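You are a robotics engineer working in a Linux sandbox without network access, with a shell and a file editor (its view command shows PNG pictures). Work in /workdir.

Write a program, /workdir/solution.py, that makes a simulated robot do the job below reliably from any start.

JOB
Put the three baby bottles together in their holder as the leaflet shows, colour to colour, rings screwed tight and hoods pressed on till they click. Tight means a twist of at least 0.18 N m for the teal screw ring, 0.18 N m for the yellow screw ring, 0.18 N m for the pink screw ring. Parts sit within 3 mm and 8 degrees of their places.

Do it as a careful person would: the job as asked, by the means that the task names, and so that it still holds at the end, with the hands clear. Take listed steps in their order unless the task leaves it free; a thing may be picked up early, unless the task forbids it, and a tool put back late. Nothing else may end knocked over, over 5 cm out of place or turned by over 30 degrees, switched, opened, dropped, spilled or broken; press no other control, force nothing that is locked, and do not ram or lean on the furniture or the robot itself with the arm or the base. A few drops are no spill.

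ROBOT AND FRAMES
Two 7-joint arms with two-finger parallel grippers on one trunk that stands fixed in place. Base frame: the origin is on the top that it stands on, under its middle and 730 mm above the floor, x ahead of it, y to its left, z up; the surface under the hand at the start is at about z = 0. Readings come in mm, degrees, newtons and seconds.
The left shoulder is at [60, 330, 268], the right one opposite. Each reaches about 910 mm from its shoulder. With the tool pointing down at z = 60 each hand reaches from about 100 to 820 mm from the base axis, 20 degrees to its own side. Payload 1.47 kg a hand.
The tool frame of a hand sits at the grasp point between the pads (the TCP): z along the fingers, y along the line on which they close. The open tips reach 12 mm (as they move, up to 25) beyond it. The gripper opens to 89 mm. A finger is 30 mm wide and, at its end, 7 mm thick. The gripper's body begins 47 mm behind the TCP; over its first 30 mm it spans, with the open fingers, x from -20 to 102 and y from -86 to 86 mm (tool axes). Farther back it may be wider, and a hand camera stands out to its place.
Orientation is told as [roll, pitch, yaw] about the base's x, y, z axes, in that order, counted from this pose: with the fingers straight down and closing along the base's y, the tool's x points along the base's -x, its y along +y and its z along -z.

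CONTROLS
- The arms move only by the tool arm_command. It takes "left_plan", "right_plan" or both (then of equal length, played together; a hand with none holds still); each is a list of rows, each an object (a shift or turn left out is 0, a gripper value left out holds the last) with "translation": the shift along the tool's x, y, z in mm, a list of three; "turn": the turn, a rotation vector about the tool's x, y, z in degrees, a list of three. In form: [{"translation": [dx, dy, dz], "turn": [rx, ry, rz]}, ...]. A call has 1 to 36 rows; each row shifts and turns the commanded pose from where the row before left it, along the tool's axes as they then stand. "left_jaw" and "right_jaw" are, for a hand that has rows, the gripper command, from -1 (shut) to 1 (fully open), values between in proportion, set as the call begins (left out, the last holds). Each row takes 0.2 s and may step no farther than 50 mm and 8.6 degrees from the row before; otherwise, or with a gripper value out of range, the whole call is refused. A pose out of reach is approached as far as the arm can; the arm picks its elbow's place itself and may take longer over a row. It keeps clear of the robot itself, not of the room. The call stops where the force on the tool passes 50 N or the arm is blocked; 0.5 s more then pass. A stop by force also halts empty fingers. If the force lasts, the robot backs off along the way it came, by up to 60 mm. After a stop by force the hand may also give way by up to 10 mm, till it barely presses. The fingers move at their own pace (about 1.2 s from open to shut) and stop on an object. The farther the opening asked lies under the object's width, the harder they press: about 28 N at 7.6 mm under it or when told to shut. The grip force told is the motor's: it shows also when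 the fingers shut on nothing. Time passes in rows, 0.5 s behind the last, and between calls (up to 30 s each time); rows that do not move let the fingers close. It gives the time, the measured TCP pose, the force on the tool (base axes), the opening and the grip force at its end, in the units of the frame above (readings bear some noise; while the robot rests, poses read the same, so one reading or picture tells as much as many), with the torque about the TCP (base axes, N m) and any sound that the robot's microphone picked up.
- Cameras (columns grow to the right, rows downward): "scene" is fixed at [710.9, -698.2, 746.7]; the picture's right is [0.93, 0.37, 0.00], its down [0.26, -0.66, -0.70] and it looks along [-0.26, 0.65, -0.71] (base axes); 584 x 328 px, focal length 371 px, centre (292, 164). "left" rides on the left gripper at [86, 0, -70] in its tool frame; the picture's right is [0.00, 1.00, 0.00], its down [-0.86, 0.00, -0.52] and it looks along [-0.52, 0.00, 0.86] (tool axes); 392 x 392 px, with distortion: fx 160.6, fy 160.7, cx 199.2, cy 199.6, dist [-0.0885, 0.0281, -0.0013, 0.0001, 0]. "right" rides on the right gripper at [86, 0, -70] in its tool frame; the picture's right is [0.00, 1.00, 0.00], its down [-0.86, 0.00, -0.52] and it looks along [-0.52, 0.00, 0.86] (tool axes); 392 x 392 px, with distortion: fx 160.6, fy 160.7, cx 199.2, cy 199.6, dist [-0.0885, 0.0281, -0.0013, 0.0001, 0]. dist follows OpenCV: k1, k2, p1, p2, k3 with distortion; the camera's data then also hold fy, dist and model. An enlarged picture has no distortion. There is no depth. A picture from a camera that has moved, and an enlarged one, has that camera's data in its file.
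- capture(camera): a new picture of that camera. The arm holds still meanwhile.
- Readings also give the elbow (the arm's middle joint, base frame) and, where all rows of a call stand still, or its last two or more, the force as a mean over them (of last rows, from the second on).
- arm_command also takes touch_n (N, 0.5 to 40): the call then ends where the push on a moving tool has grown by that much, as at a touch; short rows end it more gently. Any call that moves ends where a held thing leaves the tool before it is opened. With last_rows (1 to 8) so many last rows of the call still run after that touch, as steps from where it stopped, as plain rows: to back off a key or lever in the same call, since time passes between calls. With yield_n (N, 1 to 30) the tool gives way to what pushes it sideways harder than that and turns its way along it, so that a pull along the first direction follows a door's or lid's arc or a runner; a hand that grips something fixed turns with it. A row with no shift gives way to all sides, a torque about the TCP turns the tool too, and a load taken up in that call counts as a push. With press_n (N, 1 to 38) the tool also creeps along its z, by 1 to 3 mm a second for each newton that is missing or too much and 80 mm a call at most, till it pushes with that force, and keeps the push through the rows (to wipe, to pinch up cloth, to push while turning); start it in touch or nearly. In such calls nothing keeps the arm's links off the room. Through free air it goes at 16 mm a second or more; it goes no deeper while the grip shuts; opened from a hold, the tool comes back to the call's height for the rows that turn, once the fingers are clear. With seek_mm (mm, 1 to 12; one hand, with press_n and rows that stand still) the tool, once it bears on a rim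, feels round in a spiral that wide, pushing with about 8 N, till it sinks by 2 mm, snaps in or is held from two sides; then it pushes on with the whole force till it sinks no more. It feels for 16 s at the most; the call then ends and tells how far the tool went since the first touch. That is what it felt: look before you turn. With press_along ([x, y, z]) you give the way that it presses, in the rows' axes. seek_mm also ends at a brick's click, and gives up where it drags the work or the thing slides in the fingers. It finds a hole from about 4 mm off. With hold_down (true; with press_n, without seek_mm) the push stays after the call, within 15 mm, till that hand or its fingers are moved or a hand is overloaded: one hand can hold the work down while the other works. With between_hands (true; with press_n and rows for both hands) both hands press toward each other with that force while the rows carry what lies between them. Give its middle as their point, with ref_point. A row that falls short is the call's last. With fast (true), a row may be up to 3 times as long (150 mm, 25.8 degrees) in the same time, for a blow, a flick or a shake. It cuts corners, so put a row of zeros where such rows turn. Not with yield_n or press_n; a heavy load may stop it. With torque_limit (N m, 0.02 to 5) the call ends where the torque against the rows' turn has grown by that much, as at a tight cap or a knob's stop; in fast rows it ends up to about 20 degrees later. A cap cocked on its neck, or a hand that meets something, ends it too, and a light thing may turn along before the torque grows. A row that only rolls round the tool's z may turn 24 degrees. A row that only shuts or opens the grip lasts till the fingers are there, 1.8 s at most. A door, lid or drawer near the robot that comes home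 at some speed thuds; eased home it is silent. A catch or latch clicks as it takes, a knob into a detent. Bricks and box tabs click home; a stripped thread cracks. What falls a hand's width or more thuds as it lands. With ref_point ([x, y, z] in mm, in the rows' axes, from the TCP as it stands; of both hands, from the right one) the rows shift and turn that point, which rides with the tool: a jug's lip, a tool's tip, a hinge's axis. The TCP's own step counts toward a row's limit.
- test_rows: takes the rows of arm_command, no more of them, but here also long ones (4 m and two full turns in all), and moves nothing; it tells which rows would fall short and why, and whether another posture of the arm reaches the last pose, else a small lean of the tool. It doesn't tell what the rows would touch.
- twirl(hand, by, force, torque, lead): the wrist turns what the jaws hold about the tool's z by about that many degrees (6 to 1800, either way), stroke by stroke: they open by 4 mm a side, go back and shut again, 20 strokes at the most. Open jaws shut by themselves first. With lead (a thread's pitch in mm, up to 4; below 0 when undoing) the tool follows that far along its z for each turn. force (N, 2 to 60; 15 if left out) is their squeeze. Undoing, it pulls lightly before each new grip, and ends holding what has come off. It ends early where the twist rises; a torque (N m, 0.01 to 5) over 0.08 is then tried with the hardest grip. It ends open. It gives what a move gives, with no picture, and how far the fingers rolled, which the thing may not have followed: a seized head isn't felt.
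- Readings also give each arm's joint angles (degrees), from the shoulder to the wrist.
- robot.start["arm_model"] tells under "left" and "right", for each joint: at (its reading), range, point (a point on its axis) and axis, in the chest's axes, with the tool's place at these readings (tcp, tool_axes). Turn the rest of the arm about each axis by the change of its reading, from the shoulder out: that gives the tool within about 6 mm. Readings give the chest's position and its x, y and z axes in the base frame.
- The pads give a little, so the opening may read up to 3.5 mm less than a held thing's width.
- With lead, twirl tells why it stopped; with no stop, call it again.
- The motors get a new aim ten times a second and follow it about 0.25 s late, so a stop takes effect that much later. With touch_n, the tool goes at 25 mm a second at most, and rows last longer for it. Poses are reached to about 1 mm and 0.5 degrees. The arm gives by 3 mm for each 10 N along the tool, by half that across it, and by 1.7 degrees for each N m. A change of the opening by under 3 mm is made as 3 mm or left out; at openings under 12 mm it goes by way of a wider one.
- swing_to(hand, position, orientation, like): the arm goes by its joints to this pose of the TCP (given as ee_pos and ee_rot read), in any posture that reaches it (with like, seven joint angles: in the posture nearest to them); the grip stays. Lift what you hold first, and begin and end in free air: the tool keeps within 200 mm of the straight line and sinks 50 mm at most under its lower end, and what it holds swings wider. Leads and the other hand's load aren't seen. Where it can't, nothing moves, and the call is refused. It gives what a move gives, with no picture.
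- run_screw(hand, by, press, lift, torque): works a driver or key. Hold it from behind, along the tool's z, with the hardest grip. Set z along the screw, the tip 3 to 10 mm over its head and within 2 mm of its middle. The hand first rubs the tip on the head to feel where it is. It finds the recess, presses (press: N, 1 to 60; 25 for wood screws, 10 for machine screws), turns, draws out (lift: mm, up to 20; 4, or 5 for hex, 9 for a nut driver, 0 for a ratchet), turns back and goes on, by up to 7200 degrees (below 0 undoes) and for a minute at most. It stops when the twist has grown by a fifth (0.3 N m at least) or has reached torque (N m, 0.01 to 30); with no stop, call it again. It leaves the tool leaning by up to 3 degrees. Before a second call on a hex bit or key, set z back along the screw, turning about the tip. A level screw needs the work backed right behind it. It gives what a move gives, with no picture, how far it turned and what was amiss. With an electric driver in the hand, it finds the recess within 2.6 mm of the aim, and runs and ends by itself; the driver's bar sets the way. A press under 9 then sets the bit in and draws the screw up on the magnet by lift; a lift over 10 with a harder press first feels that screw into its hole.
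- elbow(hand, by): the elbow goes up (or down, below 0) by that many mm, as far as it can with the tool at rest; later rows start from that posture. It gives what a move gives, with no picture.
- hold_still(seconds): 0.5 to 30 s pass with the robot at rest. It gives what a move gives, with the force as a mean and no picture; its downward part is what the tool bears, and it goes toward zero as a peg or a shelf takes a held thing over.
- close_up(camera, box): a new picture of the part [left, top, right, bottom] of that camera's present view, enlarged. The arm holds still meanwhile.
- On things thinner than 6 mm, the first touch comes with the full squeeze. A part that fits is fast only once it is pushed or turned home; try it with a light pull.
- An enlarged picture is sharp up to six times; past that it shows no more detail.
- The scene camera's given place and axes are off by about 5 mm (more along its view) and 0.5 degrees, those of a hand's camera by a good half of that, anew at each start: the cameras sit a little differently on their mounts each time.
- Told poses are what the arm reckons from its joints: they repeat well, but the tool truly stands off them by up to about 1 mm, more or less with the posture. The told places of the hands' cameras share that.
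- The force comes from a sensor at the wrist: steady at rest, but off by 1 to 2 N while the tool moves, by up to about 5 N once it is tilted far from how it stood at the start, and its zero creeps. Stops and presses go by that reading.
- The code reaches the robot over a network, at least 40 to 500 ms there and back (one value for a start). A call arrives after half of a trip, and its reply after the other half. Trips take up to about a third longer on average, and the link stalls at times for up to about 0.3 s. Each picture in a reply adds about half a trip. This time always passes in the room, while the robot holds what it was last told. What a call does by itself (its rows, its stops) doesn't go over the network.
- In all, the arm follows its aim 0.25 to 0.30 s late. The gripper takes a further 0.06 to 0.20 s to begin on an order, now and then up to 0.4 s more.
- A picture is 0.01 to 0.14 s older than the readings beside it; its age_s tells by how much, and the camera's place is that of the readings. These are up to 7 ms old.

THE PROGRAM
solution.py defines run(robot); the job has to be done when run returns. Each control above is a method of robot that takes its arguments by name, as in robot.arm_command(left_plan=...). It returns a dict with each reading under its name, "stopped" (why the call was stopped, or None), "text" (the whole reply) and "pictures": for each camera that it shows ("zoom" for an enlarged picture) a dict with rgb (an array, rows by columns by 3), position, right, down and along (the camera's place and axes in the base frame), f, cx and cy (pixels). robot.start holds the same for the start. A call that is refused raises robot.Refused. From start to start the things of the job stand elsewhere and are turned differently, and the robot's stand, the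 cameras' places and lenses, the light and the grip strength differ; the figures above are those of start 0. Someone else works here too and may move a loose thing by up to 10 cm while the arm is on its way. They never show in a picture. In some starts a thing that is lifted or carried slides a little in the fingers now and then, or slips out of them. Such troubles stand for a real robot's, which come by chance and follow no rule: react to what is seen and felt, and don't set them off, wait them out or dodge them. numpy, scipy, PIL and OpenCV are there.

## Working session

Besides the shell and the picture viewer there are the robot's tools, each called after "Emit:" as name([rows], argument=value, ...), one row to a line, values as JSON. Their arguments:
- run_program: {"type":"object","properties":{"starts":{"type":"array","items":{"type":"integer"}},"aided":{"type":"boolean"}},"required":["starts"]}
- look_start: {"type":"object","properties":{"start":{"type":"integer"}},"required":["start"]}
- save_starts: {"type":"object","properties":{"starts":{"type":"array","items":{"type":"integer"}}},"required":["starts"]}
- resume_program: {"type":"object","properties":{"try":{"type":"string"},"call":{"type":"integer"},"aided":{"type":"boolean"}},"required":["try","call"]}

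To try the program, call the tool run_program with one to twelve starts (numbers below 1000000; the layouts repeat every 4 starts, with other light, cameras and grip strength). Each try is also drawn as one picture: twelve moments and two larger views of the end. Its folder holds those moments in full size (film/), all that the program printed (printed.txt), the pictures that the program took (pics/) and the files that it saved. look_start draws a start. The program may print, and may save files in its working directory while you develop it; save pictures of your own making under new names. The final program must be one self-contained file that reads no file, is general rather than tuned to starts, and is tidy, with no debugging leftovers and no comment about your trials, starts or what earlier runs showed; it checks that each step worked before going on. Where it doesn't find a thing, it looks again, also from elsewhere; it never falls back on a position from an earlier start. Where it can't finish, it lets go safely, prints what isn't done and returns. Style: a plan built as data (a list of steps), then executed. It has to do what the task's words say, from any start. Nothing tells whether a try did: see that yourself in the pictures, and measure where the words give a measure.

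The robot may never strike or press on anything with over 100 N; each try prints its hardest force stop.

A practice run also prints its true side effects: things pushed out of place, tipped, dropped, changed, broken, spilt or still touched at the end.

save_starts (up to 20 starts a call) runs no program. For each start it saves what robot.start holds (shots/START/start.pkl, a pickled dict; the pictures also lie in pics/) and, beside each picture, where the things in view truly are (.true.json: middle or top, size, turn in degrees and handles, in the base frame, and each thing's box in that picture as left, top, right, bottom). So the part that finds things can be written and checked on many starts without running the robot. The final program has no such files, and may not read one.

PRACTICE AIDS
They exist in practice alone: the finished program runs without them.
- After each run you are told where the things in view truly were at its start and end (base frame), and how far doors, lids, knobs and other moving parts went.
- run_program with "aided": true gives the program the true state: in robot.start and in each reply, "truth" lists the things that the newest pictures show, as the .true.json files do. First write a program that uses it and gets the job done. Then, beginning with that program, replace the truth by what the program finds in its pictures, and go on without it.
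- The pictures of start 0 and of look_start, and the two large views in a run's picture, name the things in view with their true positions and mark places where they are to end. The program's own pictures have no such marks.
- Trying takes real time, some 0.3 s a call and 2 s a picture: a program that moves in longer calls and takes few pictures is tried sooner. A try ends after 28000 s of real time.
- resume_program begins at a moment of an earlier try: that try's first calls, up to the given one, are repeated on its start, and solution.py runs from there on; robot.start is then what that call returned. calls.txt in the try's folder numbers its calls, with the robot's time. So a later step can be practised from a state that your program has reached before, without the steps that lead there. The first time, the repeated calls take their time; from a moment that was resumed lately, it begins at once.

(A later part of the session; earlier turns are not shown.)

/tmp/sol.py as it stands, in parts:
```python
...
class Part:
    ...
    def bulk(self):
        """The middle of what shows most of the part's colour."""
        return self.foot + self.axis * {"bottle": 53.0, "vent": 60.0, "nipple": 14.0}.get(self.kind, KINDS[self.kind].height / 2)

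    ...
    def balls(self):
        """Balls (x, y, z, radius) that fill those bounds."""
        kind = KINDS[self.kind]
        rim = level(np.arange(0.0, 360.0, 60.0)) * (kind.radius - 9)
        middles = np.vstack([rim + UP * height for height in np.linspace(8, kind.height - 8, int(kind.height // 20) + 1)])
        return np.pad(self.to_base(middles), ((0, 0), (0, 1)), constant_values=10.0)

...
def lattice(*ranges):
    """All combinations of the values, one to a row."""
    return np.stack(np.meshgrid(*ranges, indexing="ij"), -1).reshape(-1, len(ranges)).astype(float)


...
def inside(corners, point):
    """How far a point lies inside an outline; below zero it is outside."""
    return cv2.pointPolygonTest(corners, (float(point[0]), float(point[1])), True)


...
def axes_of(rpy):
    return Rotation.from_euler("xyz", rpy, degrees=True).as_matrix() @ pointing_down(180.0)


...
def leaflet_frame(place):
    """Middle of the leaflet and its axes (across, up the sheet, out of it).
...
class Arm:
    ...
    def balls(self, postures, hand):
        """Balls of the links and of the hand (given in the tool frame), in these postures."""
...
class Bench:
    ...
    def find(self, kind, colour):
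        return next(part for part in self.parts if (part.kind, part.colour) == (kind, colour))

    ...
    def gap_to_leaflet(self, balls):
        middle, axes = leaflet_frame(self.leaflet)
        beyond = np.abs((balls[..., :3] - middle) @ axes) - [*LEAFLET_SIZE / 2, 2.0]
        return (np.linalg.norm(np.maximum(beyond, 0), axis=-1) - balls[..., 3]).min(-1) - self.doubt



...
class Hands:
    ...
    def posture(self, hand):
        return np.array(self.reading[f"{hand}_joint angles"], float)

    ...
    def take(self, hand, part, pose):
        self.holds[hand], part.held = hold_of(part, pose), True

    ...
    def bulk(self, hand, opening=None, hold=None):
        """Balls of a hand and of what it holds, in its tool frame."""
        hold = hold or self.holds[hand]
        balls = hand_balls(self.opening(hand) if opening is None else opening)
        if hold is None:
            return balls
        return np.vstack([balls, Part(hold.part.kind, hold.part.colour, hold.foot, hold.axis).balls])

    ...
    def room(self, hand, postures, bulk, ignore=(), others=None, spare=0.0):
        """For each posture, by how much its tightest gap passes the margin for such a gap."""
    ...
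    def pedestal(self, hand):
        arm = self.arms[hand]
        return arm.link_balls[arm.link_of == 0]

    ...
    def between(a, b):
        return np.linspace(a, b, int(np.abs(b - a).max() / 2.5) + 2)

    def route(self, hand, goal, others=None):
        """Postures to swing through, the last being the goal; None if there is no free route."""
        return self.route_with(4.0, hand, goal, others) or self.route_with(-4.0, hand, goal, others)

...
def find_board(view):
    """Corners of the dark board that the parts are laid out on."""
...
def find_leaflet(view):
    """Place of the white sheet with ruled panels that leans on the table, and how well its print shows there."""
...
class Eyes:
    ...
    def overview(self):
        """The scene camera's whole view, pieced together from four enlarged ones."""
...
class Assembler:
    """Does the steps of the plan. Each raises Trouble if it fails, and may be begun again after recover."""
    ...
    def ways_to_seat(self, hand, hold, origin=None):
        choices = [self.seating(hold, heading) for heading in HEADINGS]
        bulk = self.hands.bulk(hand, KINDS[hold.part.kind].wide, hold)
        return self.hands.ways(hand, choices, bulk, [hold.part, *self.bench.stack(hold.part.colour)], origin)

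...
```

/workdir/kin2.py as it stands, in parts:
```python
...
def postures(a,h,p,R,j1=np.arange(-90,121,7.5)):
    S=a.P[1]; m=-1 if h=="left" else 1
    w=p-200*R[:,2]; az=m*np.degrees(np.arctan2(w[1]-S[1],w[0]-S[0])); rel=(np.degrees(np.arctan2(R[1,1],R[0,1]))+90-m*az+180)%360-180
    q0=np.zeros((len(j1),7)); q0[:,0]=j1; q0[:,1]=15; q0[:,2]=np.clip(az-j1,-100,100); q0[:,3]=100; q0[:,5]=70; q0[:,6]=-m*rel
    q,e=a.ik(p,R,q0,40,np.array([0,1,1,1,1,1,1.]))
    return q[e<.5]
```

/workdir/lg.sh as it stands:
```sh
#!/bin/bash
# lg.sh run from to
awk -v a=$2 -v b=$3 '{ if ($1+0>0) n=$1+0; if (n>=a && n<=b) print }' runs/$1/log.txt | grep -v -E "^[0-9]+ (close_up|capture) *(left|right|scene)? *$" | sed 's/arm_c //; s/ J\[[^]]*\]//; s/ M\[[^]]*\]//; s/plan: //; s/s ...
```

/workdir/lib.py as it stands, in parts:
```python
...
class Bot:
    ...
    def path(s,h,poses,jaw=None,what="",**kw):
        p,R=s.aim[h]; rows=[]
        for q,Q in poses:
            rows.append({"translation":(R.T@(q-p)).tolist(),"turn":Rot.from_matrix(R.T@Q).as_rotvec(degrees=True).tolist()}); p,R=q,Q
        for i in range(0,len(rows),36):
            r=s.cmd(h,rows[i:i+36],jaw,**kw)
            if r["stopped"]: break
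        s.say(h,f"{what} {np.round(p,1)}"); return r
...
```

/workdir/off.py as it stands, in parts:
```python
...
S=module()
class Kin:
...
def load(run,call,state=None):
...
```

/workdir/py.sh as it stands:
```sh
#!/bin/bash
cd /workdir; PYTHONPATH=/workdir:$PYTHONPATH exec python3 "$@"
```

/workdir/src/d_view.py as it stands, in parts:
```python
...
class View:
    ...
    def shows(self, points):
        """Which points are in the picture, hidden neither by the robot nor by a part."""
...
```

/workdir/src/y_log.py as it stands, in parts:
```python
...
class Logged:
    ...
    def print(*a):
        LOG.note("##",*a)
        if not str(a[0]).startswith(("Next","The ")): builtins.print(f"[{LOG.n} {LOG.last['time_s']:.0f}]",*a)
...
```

```bash
cd /workdir; grep -E "^(129|130|131|132|133|134) " runs/042_start51/log.txt | sed 's/.*J\[/J[/' | cut -c1-120; cat > /tmp/d5.py <<'E'
from off import *
A,K=load("042_start51",129); B=A.bench; H=A.hands; print(B.leaflet,B.doubt); arm=H.arms["right"]
for l in open("runs/042_start51/log.txt"):
    m=re.match(r"(\d+) \[\d+\] r .*? J(\[[^]]*\])",l)
    if m and 130<=int(m[1])<=135:
        q=np.array(json.loads(m[2]),float); links,held=arm.balls(q[None],H.bulk("right"))
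        print(m[1],q,[round(B.gap_to_leaflet(links[0,arm.link_of==l])) for l in (1,2,3,4,5,6)])
E
./py.sh /tmp/d5.py
```

```text
J[31,-12,6,130,1,61,-99]  
J[71,68,-15,42,-42,77,105]  
J[67,68,-16,43,-43,72,103]  
J[67,71,-16,43,-43,71,105]  
J[68,70,-16,45,-43,70,106] stopped in row 10 (right hand): the arm was blocked (upper arm on something outside); the  
J[68,70,-16,45,-43,70,106]  
[ 704.4  211.2 -116.5] 8.0
130 [ 71.  68. -15.  42. -42.  77. 105.] [767, 642, 544, 403, 242, 134]
131 [ 67.  68. -16.  43. -43.  72. 103.] [767, 639, 538, 389, 224, 112]
132 [ 67.  71. -16.  43. -43.  71. 105.] [767, 631, 528, 375, 207, 97]
133 [ 68.  70. -16.  45. -43.  70. 106.] [767, 634, 533, 379, 210, 100]
134 [ 68.  70. -16.  45. -43.  70. 106.] [767, 634, 533, 379, 210, 100]
135 [ 68.  62. -16.  44. -42.  76.  99.] [767, 656, 560, 421, 262, 147]
```

```bash
cd /workdir; ./lg.sh 042_start51 0 26 170 | grep -v fit_resting; ls runs/042_start51/pics | head -12; sed -n '/^def find_board/,$p' src/d_find.py; grep -n "GOOD_PRINT" src/*.py
```

```text
## Next: find the parts.
5 [3] l {4} p[405.1,491.9,274.2] r[0.0,0.0,-70.3] F[-0.3,0.0,0.1] w89.0 g0.0  
7 [6] l {4} p[404.8,492.5,274.0] r[-0.1,0.0,-140.2] F[-0.4,0.0,0.1] w89.0 g0.0  
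9 [9] l {4} p[405.1,491.9,274.1] r[-0.2,0.0,149.9] F[-0.2,0.0,0.3] w89.0 g0.1  
   scan for 18 found 18 
11 [15] r swing  p[446.3,135.9,170.6] r[0.1,0.0,0.0] F[-0.2,-0.4,0.7] w89.0 g0.1  
14 [17] r {4} p[446.3,135.3,169.5] r[-0.1,0.1,-90.0] F[-0.4,0.2,0.3] w89.0 g0.2  
16 [18] r {4} p[446.5,135.6,169.8] r[-0.2,0.0,179.9] F[-0.2,-0.2,0.2] w89.0 g0.1  
18 [21] r swing  p[594.9,-318.5,346.9] r[3.2,5.3,135.7] F[0.0,-0.3,0.2] w89.0 g0.0  
19 [24] l swing  p[443.4,130.6,170.0] r[-0.1,-0.2,-150.0] F[-0.3,0.1,0.2] w89.0 g0.1
22 [26] l {4} p[443.6,130.3,170.3] r[0.0,-0.1,119.6] F[-0.2,0.1,0.0] w89.0 g0.1  
24 [27] l {4} p[443.8,130.9,170.1] r[-0.1,0.0,29.8] F[-0.3,0.0,0.2] w89.0 g0.1  
26 [30] l swing  p[415.3,-168.5,300.1] r[0.1,0.1,0.0] F[-0.3,-0.1,-0.2] w89.0 g0.0
000_left.json
000_left.png
000_right.json
000_right.png
000_scene.json
000_scene.png
001_zoom.json
001_zoom.png
002_zoom.json
002_zoom.png
003_zoom.json
003_zoom.png
def find_board(view):
    """Corners of the dark board that the parts are laid out on."""
    def lay(places, points):
        return places[:, None] * [1, 1, 0] + BOARD_TOP * UP + points @ spin(UP, -places[:, 2])

    def merits_of(places, step):
        inner = np.vstack([border(*BOARD_SIZE * 0.5), border(*BOARD_SIZE - 2 * step)])
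        inner, outer = (view.sample(dark, view.project(lay(places, points))).mean(1)
                        for points in (inner, border(*BOARD_SIZE + 2 * step)))
        return inner - 0.5 * outer

    dark = np.pad((view.hues["dark"] - view.hues["warm"])[1:-1, 1:-1], 1)
    place, _ = best_place(merits_of, np.array([400.0, 0.0, 0.0]), [((10, 13, 15), (30, 30, 6)), ((5, 5, 5), (8, 8, 1.5))])
    return lay(place[None], np.array([[1, 1], [1, -1], [-1, -1], [-1, 1]]) * BOARD_SIZE / 2 @ np.eye(2, 3))[0, :, :2].astype(np.float32)


def blots(view, hue, board, count=16):
    """Rays through the most striking patches of a hue that are about as large as a part; those on the board first."""
    ground, pixels = table_grid(view, 35.0)
    here = view.sample(view.hues[hue], pixels)
    contrast = cv2.GaussianBlur(here, (0, 0), 2.2) * ramp(cv2.blur(here, (25, 25)), 0.9, 0.3) * view.contains(pixels)
    peaks = (contrast == cv2.dilate(contrast, np.ones((7, 7)))) & (contrast > 0.05)
    spots = ground[peaks]
    merits = contrast[peaks] + [inside(board, spot) > 0 for spot in spots]
    spots = spots[np.argsort(-merits)]
    return spots[view.shows(spots + 60 * unit(view.position - spots))][:count] - view.position


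def on_ray(view, part, ray):
    """The part at the height that it has, with its coloured bulk on the ray."""
    return replace(part, foot=part.foot + view.position + ray * (part.bulk[2] - view.position[2]) / ray[2] - part.bulk)


def scan(view, wanted, poses_of, board):
    """Looks all over the picture for the wanted parts, in the poses given for each; maps parts to what was found."""
    rays = [(hue, ray) for hue in {part.hue for part in wanted} for ray in blots(view, hue, board)]
    known, merits = {}, np.zeros((len(wanted), len(rays)))
    for row, part in enumerate(wanted):
        for column, (hue, ray) in enumerate(rays):
            key = part.kind, part.stage, column
            if hue == part.hue and key not in known:
                shifts = square(0.85 * KINDS[part.kind].radius, 5.5)
                match = best(slide(view, on_ray(view, pose, ray), shifts) for pose in poses_of(part))
                if match.merit > GOOD_HUES / 2:
                    match = slide(view, match.part, square(6, 2.0))
                    support = snap(view, match.part, (2, 2, 0, 0, 0, 0, 0)).merit
                    taken = any(other.kind != "hole" and same_spot(view, other, match.part) for other in view.others)
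                    astray = inside(board, match.part.middle) < 0
                    match = Match(0.7 * match.merit + 0.5 * support - 0.2 * astray - taken, match.part)
                known[key] = match
            merits[row, column] = known[key].merit if hue == part.hue else 0.0
    while True:
        found = {(row, column): known[wanted[row].kind, wanted[row].stage, column]
                 for row, column in zip(*linear_sum_assignment(np.maximum(merits, GOOD_HUES), maximize=True))
                 if merits[row, column] > GOOD_HUES}
        clashes = [min(a, b, key=merits.__getitem__) for a, b in combinations(found, 2)
                   if same_spot(view, found[a].part, found[b].part)]
        if not clashes:
            return {wanted[row]: match for (row, _), match in found.items()}
        merits[clashes[0]] = 0.0


def same_spot(view, a, b):
    rays = unit([a.middle - view.position, b.middle - view.position])
    return np.linalg.norm(rays[0] - rays[1]) * np.linalg.norm(a.middle - view.position) < 28


def find_leaflet(view):
    """Place of the white sheet with ruled panels that leans on the table, and how well its print shows there."""
    scale = view.scale(np.array([250.0, 0.0, 130.0]))
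    paper, grey = view.hues["white"].copy(), view.colours.mean(2) + 20
    for middle, radius in zip(view.project(view.balls[:, :3]), view.balls[:, 3] * view.scale(view.balls[:, :3])):
        cv2.circle(paper, np.clip(middle, -5000, 5000).astype(int).tolist(), int(radius * 1.1), 0.35, -1)
    paper = cv2.GaussianBlur(paper, (0, 0), 8 * scale)
    ink = ramp(grey / cv2.morphologyEx(grey, cv2.MORPH_CLOSE, np.ones((int(6 * scale) * 2 + 1,) * 2)), 0.98, 0.88)
    ink = cv2.GaussianBlur(ink.astype(np.float32), (0, 0), scale)
    rules, across = lattice(RULES, np.linspace(-140, 120, 16), [0]), np.linspace(-190, 190, 25)
    contrasts = [(rules, np.vstack([rules - [6, 0, 0], rules + [6, 0, 0]])),
                 (lattice(across, INKED_ROWS, [0]), lattice(across, BLANK_ROWS, [0]))]

    def seen(image, places, points):
        middles, axes = leaflet_frame(places)
        faces_camera = ((view.position - middles) * axes[..., 2]).sum(1, keepdims=True) > 0
        return view.sample(image, view.project(middles[:, None] + points @ np.swapaxes(axes, 1, 2))) * faces_camera

    def by_paper(places, step):
        inner = np.vstack([border(*LEAFLET_SIZE * 0.5), border(*LEAFLET_SIZE - 2 * step - 8)])
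        return seen(paper, places, inner).mean(1) - seen(paper, places, border(*LEAFLET_SIZE + 2 * step + 8)).mean(1)

    def by_print(places, step):
        return 0.3 * by_paper(places, 10) + sum(seen(ink, places, inked).mean(1) - seen(ink, places, blank).mean(1)
                                                for inked, blank in contrasts)

    place, _ = best_place(by_paper, np.array([350.0, 0.0, 0.0]), [((14, 22, 10), (25, 25, 12)), ((4, 4, 4), (10, 10, 4))])
    return best_place(by_print, place, [((18, 18, 7), (4, 4, 1.5)), ((4, 4, 4), (1.3, 1.3, 0.5))])


def rate_edges(view, part, shifts, blur):
    """How much of the part's outline lies on edges after each shift, or within blur of them."""
    points, tangents, _ = outline_of(view, part, None)
    if not len(points):
        return np.zeros(len(shifts))
    pixels = view.project(part.to_base(points))
    normals = unit((view.project(part.to_base(points + 0.1 * tangents)) - pixels)[:, ::-1] * [1, -1])
    pixels = view.project(part.to_base(points) + shifts[:, None])
    return view.edge_strengths(pixels, normals, blur * view.scale(part.middle)).mean(1)


def trace(view, part, shifts):
    """The part, after those three of the shifts that lay most of its outline on edges; no two are alike."""
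    merits, found = rate_edges(view, part, shifts, 0.6), []
    for _ in range(3):
        shift = shifts[merits.argmax()]
        found.append(replace(part, foot=part.foot + shift))
        merits[np.linalg.norm(shifts - shift, axis=1) < 3] = -1
    return found


def snap_best(view, starts, spread, axes=np.eye(3)):
    """Snaps from each of the starts; the first is the likeliest, and wins a close contest."""
    first, *others = (snap(view, start, spread, axes) for start in starts)
    return best([Match(first.merit + 0.025, first.part), *others])


def verdict(view, match):
    """Joins the support by edges with that by hues; above 1 the part is taken to be there."""
    hues, _ = rate(view, match.part, np.zeros((1, 3)))
    return Match(min(match.merit / GOOD_EDGES, 2 * hues[0] / GOOD_HUES), match.part)


def fit_resting(view, part, reach):
    """Fits a part that rests within reach of where it is thought to be."""
    starts = [*trace(view, part, square(reach, 1.2)), slide(view, part, square(reach, 3.0)).part]
    spread = (2, 2, 0.3, 0, 0, 0, 0) if abs(part.axis[2]) > 0.9999 else (2, 2, 1.5, 3, 3, 6, 0)
    return verdict(view, snap_best(view, starts, spread))


def fit_fallen(view, poses, reach):
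    """Fits of a part that has about one of these poses."""
    shifts, rough = square(reach, 2.0), []
    for pose in poses:
        merits = rate(view, pose, shifts)[0] + 5 * rate_edges(view, pose, shifts, 1.0)
        rough.append(Match(merits.max(), replace(pose, foot=pose.foot + shifts[merits.argmax()])))
    rough.sort(key=lambda match: -match.merit)
    level_ones = [match for match in rough[10:] if abs(match.part.axis[2]) > 0.9999]
    return [fit_resting(view, match.part, 5) for match in rough[:10] + level_ones]


def fit_seated(view, part):
    """Fits a part that has been set on another; it may have caught higher up, or askew."""
    def fit(pose, shifts):
        return verdict(view, snap_best(view, [pose, *trace(view, pose, shifts)], (1.5, 1.5, 1.5, 2, 2, 0, 0)))

    match = fit(part, lattice(np.arange(-4, 5), np.arange(-4, 5), np.arange(-1, 14)))
    if match.merit > 1.4:
        return match
    askew = [fit(part.turned(spin(level(heading), tilt)), 1.5 * lattice(np.arange(-5, 6), np.arange(-5, 6), np.arange(14)))
             for tilt in (12, 24) for heading in range(0, 360, 45)]
    return best([match, *(Match(other.merit - 0.2, other.part) for other in askew)])


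def fit_held(view, part, axes):
    """Fits a part that is between the jaws of a tool with these axes, and may have slid or tipped there."""
    def fit(pose):
        starts = [pose, *trace(view, pose, lattice(np.arange(-6, 7), [-1, 0, 1], np.arange(-4, 15)) @ axes.T)]
        match = snap_best(view, starts, (1.2, 1, 2, 0.7, 2.5, 0, 2.5), axes)
        return Match(match.merit / GOOD_EDGES, match.part)

    match = fit(part)
    if match.merit > 1.7:
        return match
    tipped = [fit(part.turned(spin(axes[:, 1], tilt))) for tilt in (-30, -20, -10, 10, 20, 30, 180)]
    return best([match, *(Match(other.merit - 0.2, other.part) for other in tipped)])
src/d_eyes.py:127:        if merit < GOOD_PRINT:
src/d_eyes.py:142:        if merit > GOOD_PRINT:
src/d_eyes.py:159:                if merit > GOOD_PRINT:
src/d_find.py:6:GOOD_HUES, GOOD_EDGES, GOOD_PRINT = 0.4, 0.3, 0.4
```

```bash
cd /workdir; ls runs/042_start51/pics | grep png | head -12; python3 - <<'E'
import cv2,numpy as np,glob
d="runs/042_start51/pics/"
fs=sorted(glob.glob(d+"*.png"))[:10]; print(fs)
a=cv2.resize(cv2.imread(d+"000_scene.png"),None,fx=2,fy=2)
L=[cv2.imread(f) for f in fs if "left" in f][1:4]
b=np.hstack(L); W=max(a.shape[1],b.shape[1])
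cv2.imwrite("/tmp/v.png",np.vstack([np.pad(x,((0,0),(0,W-x.shape[1]),(0,0))) for x in (a,b)]))
E
```

```text
000_left.png
000_right.png
000_scene.png
001_zoom.png
002_zoom.png
003_zoom.png
004_zoom.png
006_left.png
009_left.png
011_left.png
014_right.png
015_zoom.png
['runs/042_start51/pics/000_left.png', 'runs/042_start51/pics/000_right.png', 'runs/042_start51/pics/000_scene.png', 'runs/042_start51/pics/001_zoom.png', 'runs/042_start51/pics/002_zoom.png', 'runs/042_start51/pics/003_zoom.png', 'runs/042_start51/pics/004_zoom.png', 'runs/042_start51/pics/006_left.png', 'runs/042_start51/pics/009_left.png', 'runs/042_start51/pics/011_left.png']
```

View /tmp/v.png

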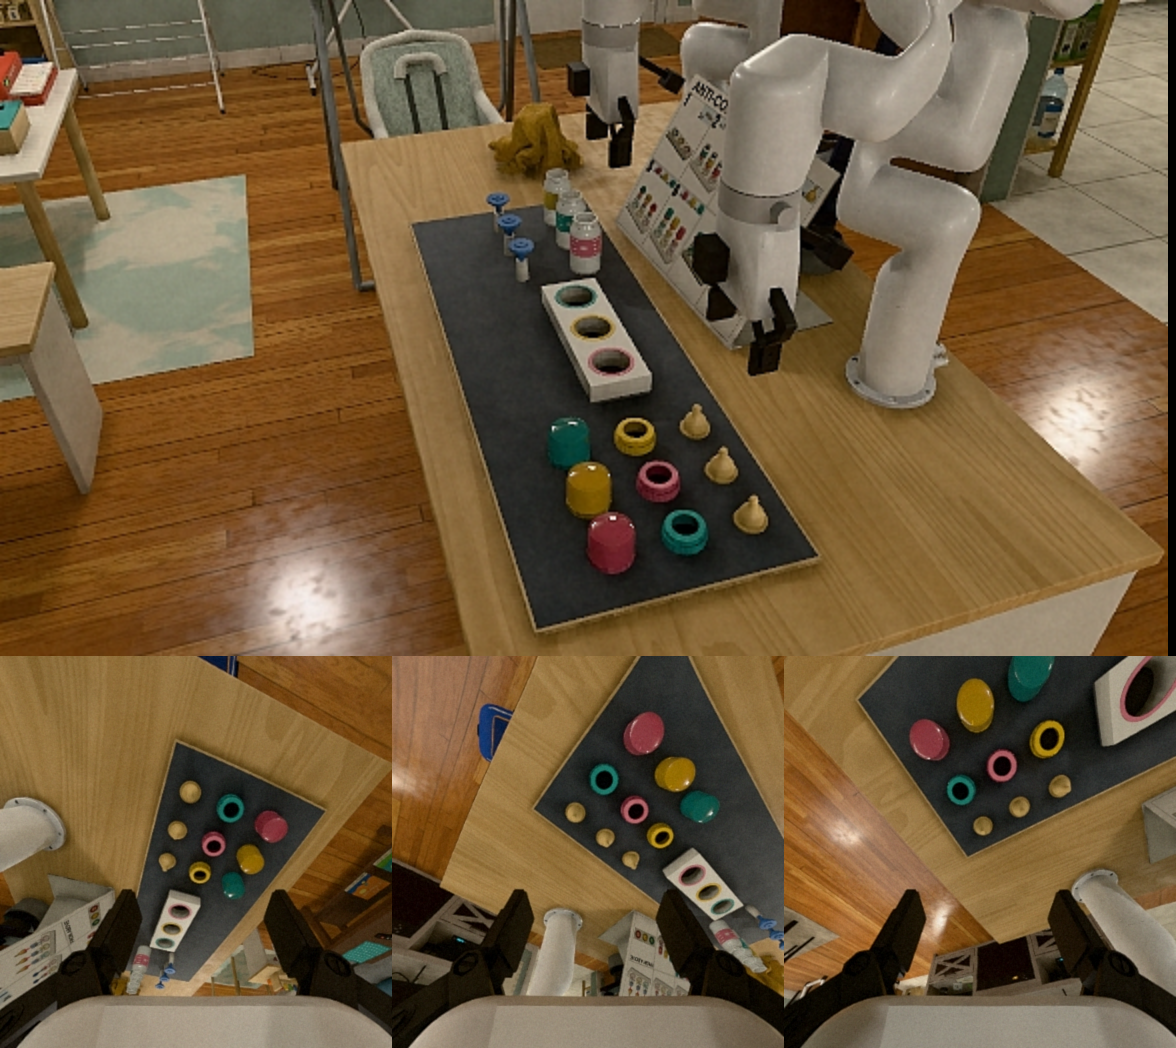

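```bash
cd /workdir; cat > lf.py <<'E'
"""leaflet finder over all recorded starts"""
from off import *
import cv2
def picture(f):
    d=json.load(open(f[:-4]+".json")); d["rgb"]=cv2.imread(f)[:,:,::-1].copy(); return d
def runs():
    by={}
    for d in sorted(glob.glob("/workdir/runs/*_start*")):
        if os.path.exists(d+"/start.pkl") and os.path.exists(d+"/pics/004_zoom.png") and os.path.exists(d+"/log.txt") and "1 close_up scene" in open(d+"/log.txt").read(200): by[int(d.split("start")[-1])]=d
    return dict(sorted(by.items(),key=lambda kv:(kv[0]%4,kv[0])))
def scene_of(d):
    K=Kin(pickle.load(open(d+"/start.pkl","rb"))); pics=iter(sorted(glob.glob(d+"/pics/00[1-4]_zoom.png")))
    K.close_up=lambda camera,box:{"pictures":{"zoom":picture(next(pics))}}
    A=S.Assembler(K); return A,K,A.eyes.overview()
if __name__=="__main__":
    for n,d in runs().items():
        if len(sys.argv)>1 and n%2!=int(sys.argv[1]): continue
        A,K,v=scene_of(d); board=S.find_board(v); place,m=S.find_leaflet(v)
        mid,ax=S.leaflet_frame(place); pts=mid+S.lattice(np.linspace(-200,200,11),np.linspace(-140,140,9),[0])@ax.T
        print(n%4,n,place,round(m,2),"seen",v.shows(pts).mean().round(2),"edge",round(S.inside(board,place)),"cam",v.position.round(),flush=True)
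E
cat runs/042_start51/pics/001_zoom.json | head -c 600; echo; (./py.sh lf.py 0 > /tmp/l0.txt 2>&1 & ./py.sh lf.py 1 > /tmp/l1.txt 2>&1; wait); cat /tmp/l0.txt /tmp/l1.txt; sed -n '/^class View/,/^def /p' src/d_view.py | head -120
```

```text
{"position": [794.1, 1157.2, 819.5], "right": [-0.9505, 0.3108, 0.0], "down": [0.1817, 0.5557, -0.8113], "along": [-0.2521, -0.7711, -0.5847], "f": 812.0, "cx": 526.2, "cy": 295.6, "age_s": 0.051}
0 4 [284. -66.   3.] 0.79 seen 1.0 edge -46 cam [1082. -935.  825.]
0 8 [260. -32.   2.] 0.74 seen 1.0 edge -48 cam [ 794. -652.  773.]
0 12 [264.7 -47.    1. ] 0.79 seen 1.0 edge -50 cam [1189. -831.  866.]
0 16 [253.3 -63.    2. ] 0.88 seen 1.0 edge -63 cam [ 978. -825. 1033.]
0 20 [257.7 -51.    2.5] 0.84 seen 1.0 edge -51 cam [1253. -806.  816.]
0 24 [248.6 -34.3   2. ] 0.71 seen 1.0 edge -60 cam [ 861. -654.  715.]
0 28 [268.7 -48.    3. ] 0.97 seen 0.94 edge -48 cam [ 833. -448.  915.]
0 32 [263.7 -30.7   1.5] 0.73 seen 0.93 edge -53 cam [ 862. -455.  898.]
0 36 [272.3 -53.    3. ] 0.9 seen 1.0 edge -50 cam [ 784. -575.  839.]
0 44 [283.7 -48.    2.5] 0.86 seen 0.96 edge -47 cam [1016. -700. 1099.]
0 48 [266.3 -24.7   2. ] 0.64 seen 0.82 edge -48 cam [1179.  746.  860.]
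0 52 [269.  -53.7   2. ] 0.92 seen 1.0 edge -53 cam [1007. -757. 1060.]
0 56 [257.3 -44.    2.5] 0.84 seen 0.95 edge -51 cam [ 867. -476.  895.]
2 2 [ 319.2 -201.7   48.5] 0.72 seen 1.0 edge -38 cam [1049. -185.  839.]
2 6 [ 330.7 -202.    49. ] 0.95 seen 1.0 edge -24 cam [1179.  -64.  690.]
2 10 [ 312.2 -208.4   48. ] 0.82 seen 0.99 edge -32 cam [1275. -196. 1099.]
2 14 [ 323.6 -201.7   48.5] 0.77 seen 1.0 edge -29 cam [1097. -220.  795.]
2 18 [ 311.9 -205.7   48. ] 0.83 seen 0.97 edge -36 cam [1013. -122.  903.]
2 22 [ 309.7 -213.3   48. ] 0.85 seen 0.98 edge -36 cam [1091. -105.  854.]
2 26 [ 308.2 -210.7   47.5] 0.81 seen 1.0 edge -37 cam [1159. -296.  667.]
2 30 [ 313.3 -211.7   49. ] 0.87 seen 0.98 edge -34 cam [1020. -179.  867.]
2 34 [ 320.4 -190.3   47.5] 1.03 seen 0.97 edge -40 cam [1138.  -35.  748.]
2 42 [ 319.6 -205.7   48. ] 0.85 seen 0.98 edge -35 cam [1015. -189.  880.]
2 46 [ 320.9 -207.4   48.5] 0.83 seen 0.97 edge -24 cam [1206.   50.  692.]
2 50 [ 313.3 -207.    47.5] 0.9 seen 1.0 edge -28 cam [1029. -168.  850.]
2 54 [ 319.2 -213.4   48.5] 0.76 seen 1.0 edge -35 cam [1315. -326. 1038.]
2 58 [ 321. -206.   48.] 0.98 seen 1.0 edge -35 cam [ 959. -151.  910.]
1 5 [242.6 -17.    1. ] 0.65 seen 0.96 edge -51 cam [1235. -818. 1407.]
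1 9 [255.6  -7.    0.5] 0.75 seen 0.89 edge -53 cam [892. 685. 795.]
1 13 [266.7 -17.    0.5] 0.85 seen 1.0 edge -48 cam [ 835. -534.  832.]
1 17 [258.9 -15.3  -0.5] 0.84 seen 0.94 edge -50 cam [ 904. -708. 1112.]
1 21 [258.4  -1.    0.5] 1.03 seen 0.93 edge -56 cam [853. 485. 945.]
1 25 [234.7 -30.6   2.5] 0.69 seen 1.0 edge -67 cam [898. 760. 723.]
1 29 [248.8  -8.3   1. ] 0.74 seen 0.94 edge -52 cam [981. 536. 790.]
1 33 [250.   -9.7   0. ] 0.71 seen 0.95 edge -50 cam [ 869. -372.  894.]
1 37 [252.  -19.7  -0.5] 0.78 seen 1.0 edge -48 cam [ 906. -601.  716.]
1 41 [270.3 -29.3   0.5] 0.88 seen 0.97 edge -46 cam [1084. -588. 1127.]
1 45 [246.  -26.7   1.5] 0.62 seen 0.88 edge -55 cam [989. 600. 633.]
1 49 [271.  -28.    0.5] 0.91 seen 1.0 edge -46 cam [ 850. -624.  715.]
1 53 [330.  27.   5.] 0.31 seen 0.87 edge 38 cam [843. 493. 903.]
1 57 [250.8 -13.3   0.5] 0.8 seen 0.98 edge -56 cam [ 964.  723. 1156.]
3 7 [277.7 -24.    5.5] 0.6 seen 0.9 edge -45 cam [952. 755. 624.]
3 11 [270.9 -23.3   4.5] 0.68 seen 0.94 edge -44 cam [1070. -392.  617.]
3 15 [258.7 -23.    5. ] 0.68 seen 1.0 edge -44 cam [833. 812. 652.]
3 19 [265.3 -15.3   3.5] 0.91 seen 0.93 edge -54 cam [1074. -345.  694.]
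3 23 [264.3   1.    3.5] 0.74 seen 1.0 edge -54 cam [ 756. -439.  841.]
3 27 [276.7 -18.    4.5] 0.88 seen 0.94 edge -34 cam [1031. -310.  744.]
3 31 [275.3 -28.3   5. ] 1.0 seen 0.9 edge -47 cam [ 947. -300.  824.]
3 35 [262.7 -15.7   4. ] 0.73 seen 1.0 edge -42 cam [ 716. -586.  676.]
3 43 [284.1 -26.7   4.5] 0.85 seen 1.0 edge -42 cam [1112. -671.  906.]
3 47 [254.4 -27.6   5. ] 0.71 seen 0.92 edge -50 cam [ 829. 1006. 1004.]
3 51 [337.7 191.7 128. ] 0.24 seen 0.88 edge 14 cam [ 794. 1157.  820.]
3 55 [267.  -13.    4.5] 0.74 seen 1.0 edge -44 cam [688. 750. 803.]
3 59 [268.6  -6.7   4.5] 0.78 seen 0.91 edge -44 cam [835. 559. 905.]
class View:
    """A picture with the camera that took it; axes has the camera's right, down and along as columns.

    Balls (of the robot) and others (parts) are what may stand in the way of a thing.
    """

    def __init__(self, picture, tint):
        self.colours = cv2.GaussianBlur((picture["rgb"] / tint).astype(np.float32), (0, 0), 0.8)
        self.position = np.array(picture["position"], float)
        self.axes = Rotation.from_matrix(np.transpose([picture[name] for name in ("right", "down", "along")])).as_matrix()
        self.focal = np.array([picture["f"], picture.get("fy", picture["f"])])
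        self.centre = np.array([picture["cx"], picture["cy"]])
        self.distortion = np.array(picture.get("dist", np.zeros(5)), float)
        self.size = np.array(self.colours.shape[1::-1])
        self.balls, self.others = np.zeros((0, 4)), []

    @cached_property
    def grain(self):
        """For each pixel, the squares (xx, xy, yy) of the colour's slope; a plain edge has a sum of 1."""
        slopes = np.stack(np.gradient(self.colours, axis=(1, 0)), 2) * 2
        slopes /= np.linalg.norm(self.colours, axis=2)[..., None, None] + 80
        products = (slopes[:, :, [0, 0, 1]] * slopes[:, :, [0, 1, 1]]).sum(3)
        return products / ((products[..., 0] + products[..., 2])[..., None] + EDGE_CONTRAST ** 2)

    @cached_property
    def hues(self):
        """For each hue, how surely each pixel has it."""
        angle, saturation, value = cv2.split(cv2.cvtColor(self.colours, cv2.COLOR_RGB2HSV))
        chroma = saturation * value

        def near(middle, half):
            return ramp(np.abs(wrap(angle - middle)), 1.7 * half, half)

        pale = max(70.0, 0.46 * np.percentile(value, 95))
        warm = ramp(saturation, 0.15, 0.3) * ramp(chroma, 12, 26)
        # A nipple has the hue of wood; on wood it shows only by having edges in all directions.
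        scale = self.focal[0] * max(-self.axes[2, 2], 0.3) / self.position[2]
        xx, xy, yy = cv2.split(cv2.GaussianBlur(self.grain, (0, 0), 10 * scale))
        shapely = ramp((xx + yy) / 2 - np.hypot((xx - yy) / 2, xy), 0.05 / max(1.0, scale), 0.11 / max(1.0, scale))
        on_wood = ramp(cv2.blur(near(38, 16) * warm, (int(80 * scale) + 1,) * 2), 0.3, 0.5)
        tan = near(41, 9) * warm * ramp(saturation, 1.0, 0.8)
        return {"teal": near(176, 16) * ramp(saturation, 0.15, 0.35) * ramp(chroma, 12, 24),
                "pink": near(346, 16) * ramp(saturation, 0.1, 0.25) * ramp(chroma, 14, 28),
                "blue": near(214, 10) * ramp(saturation, 0.25, 0.42) * ramp(chroma, 28, 46),
                "yellow": near(47, 10) * warm * ramp(saturation * angle, 22, 33),
                "tan": tan,
                "knob": tan * (1 - on_wood * (1 - shapely)),
                "wood": warm * (1 - on_wood * shapely),
                "warm": near(38, 16) * warm,
                "dark": ramp(value, 1.4 * pale, 0.9 * pale) * ramp(chroma, 32, 20),
                "white": ramp(saturation, 0.28, 0.15) * ramp(value, 0.85 * pale, 1.15 * pale)}

    def corrected(self, error):
        """The same picture, with the camera shifted and turned in its own axes."""
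        view = copy(self)
        view.position = self.position + self.axes @ error[:3]
        view.axes = self.axes @ Rotation.from_rotvec(error[3:], degrees=True).as_matrix()
        return view

    def without(self, *parts):
        """The same view, in which these parts hide nothing."""
        view = copy(self)
        view.hues, view.others = self.hues, [other for other in self.others if other not in parts]
        return view

    def project(self, points):
        """Pixel coordinates of points; those far off the camera's axis land outside the picture."""
        local = (points - self.position) @ self.axes
        depth = np.maximum(local[..., 2:], 0.3 * np.hypot(local[..., :1], local[..., 1:2]) + 1e-6)
        flat = local[..., :2] / depth
        if self.distortion.any():
            k1, k2, p1, p2, k3 = self.distortion
            square = (flat ** 2).sum(-1, keepdims=True)
            flat = flat * (1 + square * (k1 + square * (k2 + square * k3)) + 2 * flat @ [[p2], [p1]]) + square * [p2, p1]
        return self.centre + self.focal * flat

    def scale(self, points):
        """Pixels to a millimetre at these points."""
        return self.focal[0] / np.maximum((points - self.position) @ self.axes[:, 2], 20.0)

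    def contains(self, pixels):
        return ((pixels > 1) & (pixels < self.size - 1)).all(-1)

    def shows(self, points):
        """Which points are in the picture, hidden neither by the robot nor by a part."""
        shown = self.contains(self.project(points)) & ~behind_balls(self.balls, points, self.position)
        for other in self.others:
            near = shown & behind_balls(np.r_[other.middle, 56.0][None], points, self.position)
            if near.any():
                shown[near] = ~behind_part(other.kind, other.to_own(points[near]), other.to_own(self.position))
        return shown

    @staticmethod
    def sample(image, pixels):
        flat = (pixels.reshape(-1, pixels.shape[-2], 2) - 0.5).astype(np.float32)
        values = cv2.remap(image, flat, None, cv2.INTER_LINEAR, borderMode=cv2.BORDER_REPLICATE)
        return values.reshape(pixels.shape[:-1] + image.shape[2:])

    def edge_strengths(self, pixels, normals, blur):
        """How plain an edge with these normals shows at each pixel or about blur pixels from it, from 0 to 1."""
        products = self.sample(cv2.GaussianBlur(self.grain, (0, 0), blur), pixels)
        x, y = normals.T
        return products[..., 0] * (x * x - 0.3) + products[..., 1] * 2 * x * y + products[..., 2] * (y * y - 0.3)

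    def edges_across(self, pixels, normals, reach):
        """Edges on lines across these pixels: their distances in pixels, and their strengths from 0 to 1."""
        steps = np.arange(-np.ceil(reach) - 2, np.ceil(reach) + 3)
        along = normals[:, None, ::-1] * [1, -1]
        lines = pixels[:, None] + steps[:, None] * normals[:, None]
        colours = sum(self.sample(self.colours, lines + shift * along) for shift in (-1.2, 0, 1.2)) / 3
        slope = np.linalg.norm(colours[:, 2:] - colours[:, :-2], axis=2)
        slope /= np.linalg.norm(colours[:, 1:-1], axis=2) + 80
        before, here, after = slope[:, :-2], slope[:, 1:-1], slope[:, 2:]
        peak = (here > before) & (here >= after)
        between = np.where(peak, (before - after) / np.minimum(2 * (before - 2 * here + after), -1e-9), 0)
        return steps[2:-2] + between, peak * here ** 2 / (here ** 2 + EDGE_CONTRAST ** 2)


# ---------------------------------------------------------------- fitting models to edges
```

```bash
cd /workdir; cat > /tmp/d6.py <<'E'
from lf import *
out={}
for n,d in runs().items():
    for f in sorted(glob.glob(d+"/s[0-9]*.pkl")):
        D=pickle.load(open(f,"rb"))
        if D["surveyed"]: out.setdefault(n%4,[]).append((n,np.round(D["bench"]["leaflet"],1).tolist(),D["bench"]["doubt"])); break
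for k,v in out.items():
    print(k,np.median([x[1] for x in v],0),np.std([x[1] for x in v if x[0]!=51],0),[x for x in v if x[2] or np.abs(np.array(x[1])-np.median([x[1] for x in v],0)).max()>4])
E
./py.sh /tmp/d6.py; sed -n 1,62p src/d_find.py; ./lg.sh 042_start53 0 24 150 | grep -v fit_; ./lg.sh 042_start53 56 68 150
```

```text
# ---------------------------------------------------------------- finding things in a picture

# The slants at which a part comes to rest on its side.
LYING = {"bottle": [90.0], "vent": [75.7], "nipple": [114.5], "ring": [90.0, 109.5], "hood": [90.0]}
TABLE_X, TABLE_Y = np.arange(-100.0, 950.0, 5.0), np.arange(-750.0, 750.0, 5.0)
GOOD_HUES, GOOD_EDGES, GOOD_PRINT = 0.4, 0.3, 0.4
# The print on the leaflet, from its middle: the rules between the panels; the rows of headings; blank rows.
RULES, INKED_ROWS, BLANK_ROWS = (-198, -99, 0, 99, 198), (134, 112, -19), (148, 86, -4, -45, -136)

# A pose that a part may have, and how well the picture bears it out.
Match = namedtuple("Match", "merit part")


def square(half, step):
    """Level shifts."""
    steps = np.arange(-(half // step), half // step + 1) * step
    return lattice(steps, steps, [0.0])


def rate(view, part, shifts):
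    """How well the hues agree with the part after each shift, up to 1; and how much of it shows."""
    sketch = sketch_of(part.kind, part.to_own(view.position), 5.0)
    sizes = sketch.sizes * exposed(part, sketch.patches)
    patches, halo = part.to_base(sketch.patches), part.to_base(sketch.halo[exposed(part, sketch.halo)])
    whole, sizes = sizes.sum(), sizes * view.shows(patches)

    def share(hue, points, weights=None):
        if not len(points):
            return np.zeros(len(shifts))
        return np.average(view.sample(view.hues[hue], view.project(points + shifts[:, None])), 1, weights)

    def agreement(own_hue, outer_hue):
        fits, weights = [np.zeros(len(shifts))], [1e-6]
        for name, hue in (("own", own_hue), ("white", "white")):
            chosen = (sketch.hues == name) & (sizes > 0)
            fits.append(share(hue, patches[chosen], sizes[chosen]))
            weights.append(np.sqrt(sizes[chosen].sum()) * (3 if name == "own" and part.kind == "hole" else 1))
        return np.average(fits, 0, weights) - share(outer_hue, halo)

    halo = patches[(sketch.hues == "other") & (sizes > 0)] if part.kind == "hole" else halo[view.shows(halo)]
    if part.kind == "nipple":
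        merits = np.maximum(agreement("tan", "warm"), agreement("knob", "wood"))
    else:
        merits = agreement(part.hue, part.hue)
    if part.kind == "bottle" and part.stage == LOOSE:
        merits -= 0.5 * share("white", halo)
    shown = sizes.sum() / max(whole, 1e-6)
    return merits * min(1.0, shown / 0.5), shown


def slide(view, part, shifts):
    """The part, shifted to where its hues agree best."""
    merits, _ = rate(view, part, shifts)
    return Match(merits.max(), replace(part, foot=part.foot + shifts[merits.argmax()]))


def snap(view, part, spread, axes=np.eye(3)):
    """The part, moved onto the edges in the picture.

    Spread tells how far it may shift along the axes, turn about them and (in percent) flatten along the second.
    """
    def moved(values):
## Next: find the parts.
5 [3] l {4} p[415.6,487.7,301.8] r[-0.1,0.1,-70.2] F[-0.1,-0.1,-0.1] w88.7 g0.0  
7 [6] l {4} p[415.5,487.9,302.0] r[-0.1,0.0,-140.2] F[-0.1,-0.1,0.1] w88.7 g0.0  
9 [8] l {4} p[415.5,487.9,301.8] r[-0.1,-0.1,149.7] F[-0.1,-0.2,0.1] w88.7 g0.0  
11 [11] l {4} p[415.6,487.9,301.6] r[-0.1,0.0,79.7] F[-0.1,-0.2,0.0] w88.7 g0.0  
13 [14] r {4} p[388.2,50.6,343.5] r[-0.1,-0.1,-70.1] F[0.1,-0.1,0.0] w88.7 g0.0  
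15 [17] r {4} p[388.3,50.4,343.3] r[0.0,-0.2,-140.3] F[-0.3,0.0,-0.2] w88.7 g0.1  
   scan for 18 found 18 
17 [23] r swing  p[421.4,-2.7,169.9] r[-0.1,-0.1,-90.2] F[-0.1,0.0,0.1] w88.7 g0.1  
20 [24] r {4} p[421.3,-3.0,170.1] r[0.0,-0.1,179.7] F[0.1,0.0,-0.1] w88.7 g0.1  
22 [26] r {4} p[421.4,-3.1,170.0] r[0.0,0.0,89.9] F[0.2,0.1,0.0] w88.7 g0.0  
24 [29] r swing  p[595.9,-319.5,347.2] r[-2.3,5.4,80.4] F[0.0,-0.1,-0.1] w88.7 g0.1  
   fit_resting bottle yellow m 2.33 at [380.0, -367.8, 9.2] tilt 0 az 62 err [-0.0, 0.2, 0.2] true tilt 0 yaw 91.0
57 [73] r {2,jaw: 70} p[380.7,-367.2,151.9] r[0.1,-0.3,-75.0] F[0.0,-0.3,0.1] w70.1 g0.0  
58 [77] r {7,touch_n: 5} p[379.7,-367.6,85.5] r[0.1,-0.1,-74.9] F[0.2,-0.2,-0.1] w70.1 g0.1  
   fit_resting bottle yellow m 1.81 at [379.7, -367.5, 9.3] tilt 0 az 55 err [-0.3, 0.5, 0.3] true tilt 0 yaw 91.0
60 [80] r {1,jaw: 43} p[379.8,-367.6,85.6] r[0.2,-0.1,-75.0] F[0.1,-0.2,0.1] w50.5 g27.6  
61 [81] r {3} p[379.6,-367.6,182.0] r[0.1,-0.2,-74.9] F[0.2,0.2,-0.5] w50.5 g27.6  
   fit_held bottle yellow m 1.82 at [379.7, -367.7, 106.1] tilt 1 az 95 err [-0.4, 0.8, 0.1] true tilt 0 yaw 91.0
## Trouble: no free way was found.
63 [89] r {4} p[379.9,-367.7,182.0] r[0.2,-0.2,-75.0] F[0.2,0.2,-0.3] w50.5 g27.7  
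64 [90] r {1} p[379.8,-367.2,212.4] r[-0.1,-0.1,-74.9] F[0.0,-0.2,-0.2] w50.5 g27.3  
## Next: stand the yellow bottle in its hole.
   fit_held bottle yellow m 1.78 at [379.4, -367.4, 136.7] tilt 1 az 67 err [-0.4, 1.0, 0.7] true tilt 0 yaw 91.0
66 [92] r swing  p[445.0,-33.9,208.3] r[0.1,0.2,-75.2] F[0.1,-0.2,-0.3] w50.5 g27.4  
   fit_resting hole yellow m 1.82 at [431.1, 16.2, 43.0] tilt 0 az 92 err [0.1, -0.8, 0.0] true tilt 0 yaw 91.0
68 [94] r {2} p[432.1,15.6,209.6] r[0.1,0.1,-75.2] F[0.3,0.2,-0.3] w50.5 g27.4  Traceback (most recent call last):
  File "/tmp/d6.py", line 1, in <module>
    from lf import *
  File "/tmp/lf.py", line 3, in <module>
    run=sys.argv[1]
        ~~~~~~~~^^^
IndexError: list index out of range
```

```bash
cd /workdir; rm /tmp/lf.py; ./py.sh /tmp/d6.py; sed -n '/^def best_place/,/^def find_board/p' src/d_find.py; python3 - <<'E'
import pickle
for c in (0,28,43):
    import glob
fs=sorted(glob.glob("/workdir/runs/042_start53/s0*.pkl"))[:3]
import sys; sys.path.insert(0,"/workdir")
for f in fs: D=pickle.load(open(f,"rb")); print(f,D["bench"]["leaflet"],D["bench"]["doubt"])
E
```

```text
0 [261.3 -46.3   2. ] [2.9 2.1 0.4] [(36, [257.2, -44.6, 2.5], 0.0), (48, [258.7, -40.3, 3.0], 0.0), (52, [252.0, -42.0, 1.5], 0.0)]
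1 [256.7 -19.7   0.5] [4.1 2.6 0.4] [(9, [251.7, -17.3, 1.0], 0.0), (17, [248.4, -16.7, -0.5], 0.0), (25, [257.6, -14.0, 0.5], 0.0), (29, [245.7, -20.0, 0.5], 0.0), (45, [258.7, -14.0, 1.0], 0.0)]
2 [ 317.4 -204.3   48. ] [2.3 1.6 0.4] [(58, [310.3, -208.7, 47.0], 0.0)]
3 [270.7 -19.7   4.5] [4.3 3.8 0.4] [(7, [272.2, -12.1, 5.0], 0.0), (15, [271.0, -9.3, 4.5], 0.0), (47, [258.3, -19.7, 5.0], 0.0), (51, [704.4, 211.2, -116.5], 8.0), (55, [266.3, -14.4, 5.0], 0.0), (59, [265.3, -14.7, 5.0], 0.0)]
def best_place(merits_of, place, stages):
    """Searches places (x, y, heading) on ever finer grids, each given as counts and sizes of its steps."""
    for counts, step in stages:
        places = place + lattice(*(np.arange(-count, count + 1) for count in counts)) * step
        merits = np.concatenate([merits_of(some, step[0]) for some in np.array_split(places, len(places) // 3000 + 1)])
        place = places[merits.argmax()]
    return place, merits.max()


def border(width, length, count=9):
    """Points round a rectangle."""
    steps = np.linspace(-0.9, 0.9, count)
    return np.vstack([lattice(steps, [-1, 1], [0]), lattice([-1, 1], steps, [0])]) * [width / 2, length / 2, 0]


def find_board(view):
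/workdir/runs/042_start53/s0000.pkl None 0.0
/workdir/runs/042_start53/s0035.pkl [253.8 -16.6   0.5] 0.0
/workdir/runs/042_start53/s0054.pkl [253.8 -16.6   0.5] 0.0
```

```bash
cd /workdir; cat > /tmp/d7.py <<'E'
from off import *
for run,call,lf in (("042_start52",60,[261.3,-46.3,2]),("042_start53",60,[256.7,-19.7,.5]),("042_start54",60,[317.4,-204.3,48]),("042_start55",60,[270.7,-19.7,4.5])):
    A,K=load(run,call); B=A.bench; H=A.hands; B.leaflet=np.array(lf,float)
    for h in S.HANDS:
        arm=H.arms[h]
        for j2 in (-30,0,30):
            q=np.array([[j1,j2,0,100,0,70,0.] for j1 in range(-100,101,10)]); links=arm.balls(q,H.bulk(h))[0]
            print(run,h,j2,np.round(B.gap_to_leaflet(links[:,(arm.link_of==1)|(arm.link_of==2)])).astype(int))
A,K=load("042_start53",62); B=A.bench; H=A.hands; part=B.find("bottle","yellow"); H.take("right",part,(np.array([379.8,-367.6,85.6]),S.axes_of([0,0,-75]))); 
ways=A.ways_to_seat("right",H.holds["right"]); print(len(ways),H.posture("right"))
for w in ways[:3]:
    P=H.between(H.posture("right"),w.postures[0])[::3]; print(w.merit,w.postures[0],H.room("right",P,H.bulk("right"),others=H.pedestal("left"),spare=10.))
    print(H.route("right",w.postures[0],H.pedestal("left")))
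E
./py.sh /tmp/d7.py
```

```text
042_start52 left -30 [109 104  93  79  68  61  57  57  59  60  56  59  67  79  94 110 126 132 132 131 131]
042_start52 left 0 [132 125 112  96  83  71  63  58  59  59  58  63  73  86 101 116 126 132 132 131 131]
042_start52 left 30 [132 122 106  91  77  66  59  56  60  59  57  57  62  69  81  94 105 109 109 111 115]
042_start52 right -30 [ 25  13   2  -7 -21 -24 -25 -24 -20  -8   7  23  33  41  46  45  45  45  44  44  44]
042_start52 right 0 [ 32  24  10  -6 -19 -22 -25 -22 -15  -2  13  25  33  41  46  45  45  45  44  44  44]
042_start52 right 30 [ 32  21   5 -12 -26 -22 -25 -26 -19  -5   5  16  27  39  46  45  45  45  44  44  44]
042_start53 left -30 [ 85  77  66  53  42  32  28  28  32  29  28  33  45  59  75  92 100 103 102 102 102]
042_start53 left 0 [103  95  82  67  53  41  33  29  32  30  31  39  51  66  81  92 100 103 102 102 102]
042_start53 left 30 [103  93  76  61  47  36  29  28  32  29  29  31  39  50  64  75  85  86  87  90  93]
042_start53 right -30 [53 42 31 18  4 -2 -9 -5 -4 -9 -1 14 30 47 56 64 65 65 65 64 64]
042_start53 right 0 [61 53 41 25 11  0 -7 -5 -5 -5  6 21 35 48 56 64 65 65 65 64 64]
042_start53 right 30 [61 52 36 20  5 -6 -8 -5 -6 -8  0 11 24 36 48 59 61 62 64 64 64]
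042_start54 left -30 [395 393 389 376 367 362 357 350 346 345 348 349 351 356 365 376 389 404 420 421 420]
042_start54 left 0 [421 412 397 383 371 361 353 348 346 347 346 347 350 357 367 379 392 407 421 421 420]
042_start54 left 30 [421 410 395 382 370 360 353 349 349 346 346 348 354 360 361 365 372 384 395 393 395]
042_start54 right -30 [17  9  4 -2 -4 -5 -2 -5 -4 -1  5 13 24 37 51 67 69 69 68 68 68]
042_start54 right 0 [25 15  6  0 -3 -3 -2 -3 -2  2  9 19 30 43 58 69 69 69 68 68 68]
042_start54 right 30 [19  9  2 -3 -5 -4 -3 -5 -4  0  5 12 20 32 44 57 65 66 68 68 68]
042_start55 left -30 [ 94  87  75  62  51  43  38  39  42  40  38  42  52  66  82  98 109 113 113 113 112]
042_start55 left 0 [113 106  91  76  62  51  44  40  42  40  41  47  59  73  89 102 109 113 113 113 112]
042_start55 left 30 [113 102  86  71  57  46  40  38  42  40  39  40  47  57  70  81  92  94  95  97 101]
042_start55 right -30 [43 32 17  7  1  0  2  0  1 11 26 42 58 67 74 73 73 73 72 72 72]
042_start55 right 0 [57 45 29 15  3  1  2  0  5 18 33 47 59 67 74 73 73 73 72 72 72]
042_start55 right 30 [55 38 22  8  0  2  2 -1  3  9 21 35 46 57 67 66 67 70 72 72 72]
210 [ 29. -31. -33. 149. -20.  59. -95.]
13.89417405736241 [ 40.    4.4  -2.2 115.    0.2  60.7 -67.3] [25.6 30.5 33.6 35.3 19.7  7. ]
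[array([ 40. ,   4.4,  -2.2, 115. ,   0.2,  60.7, -67.3])]
13.480564892949932 [ 50.    4.5 -12.4 115.    1.1  60.7 -67.9] [25.6 33.4 36.7 37.3 17.7  7. ]
[array([ 50. ,   4.5, -12.4, 115. ,   1.1,  60.7, -67.9])]
13.38364985158779 [ 30.    4.4   8.1 115.   -0.7  60.7 -66.6] [25.6 27.  28.8 29.  29.2 12.3]
[array([ 30. ,   4.4,   8.1, 115. ,  -0.7,  60.7, -66.6])]
```

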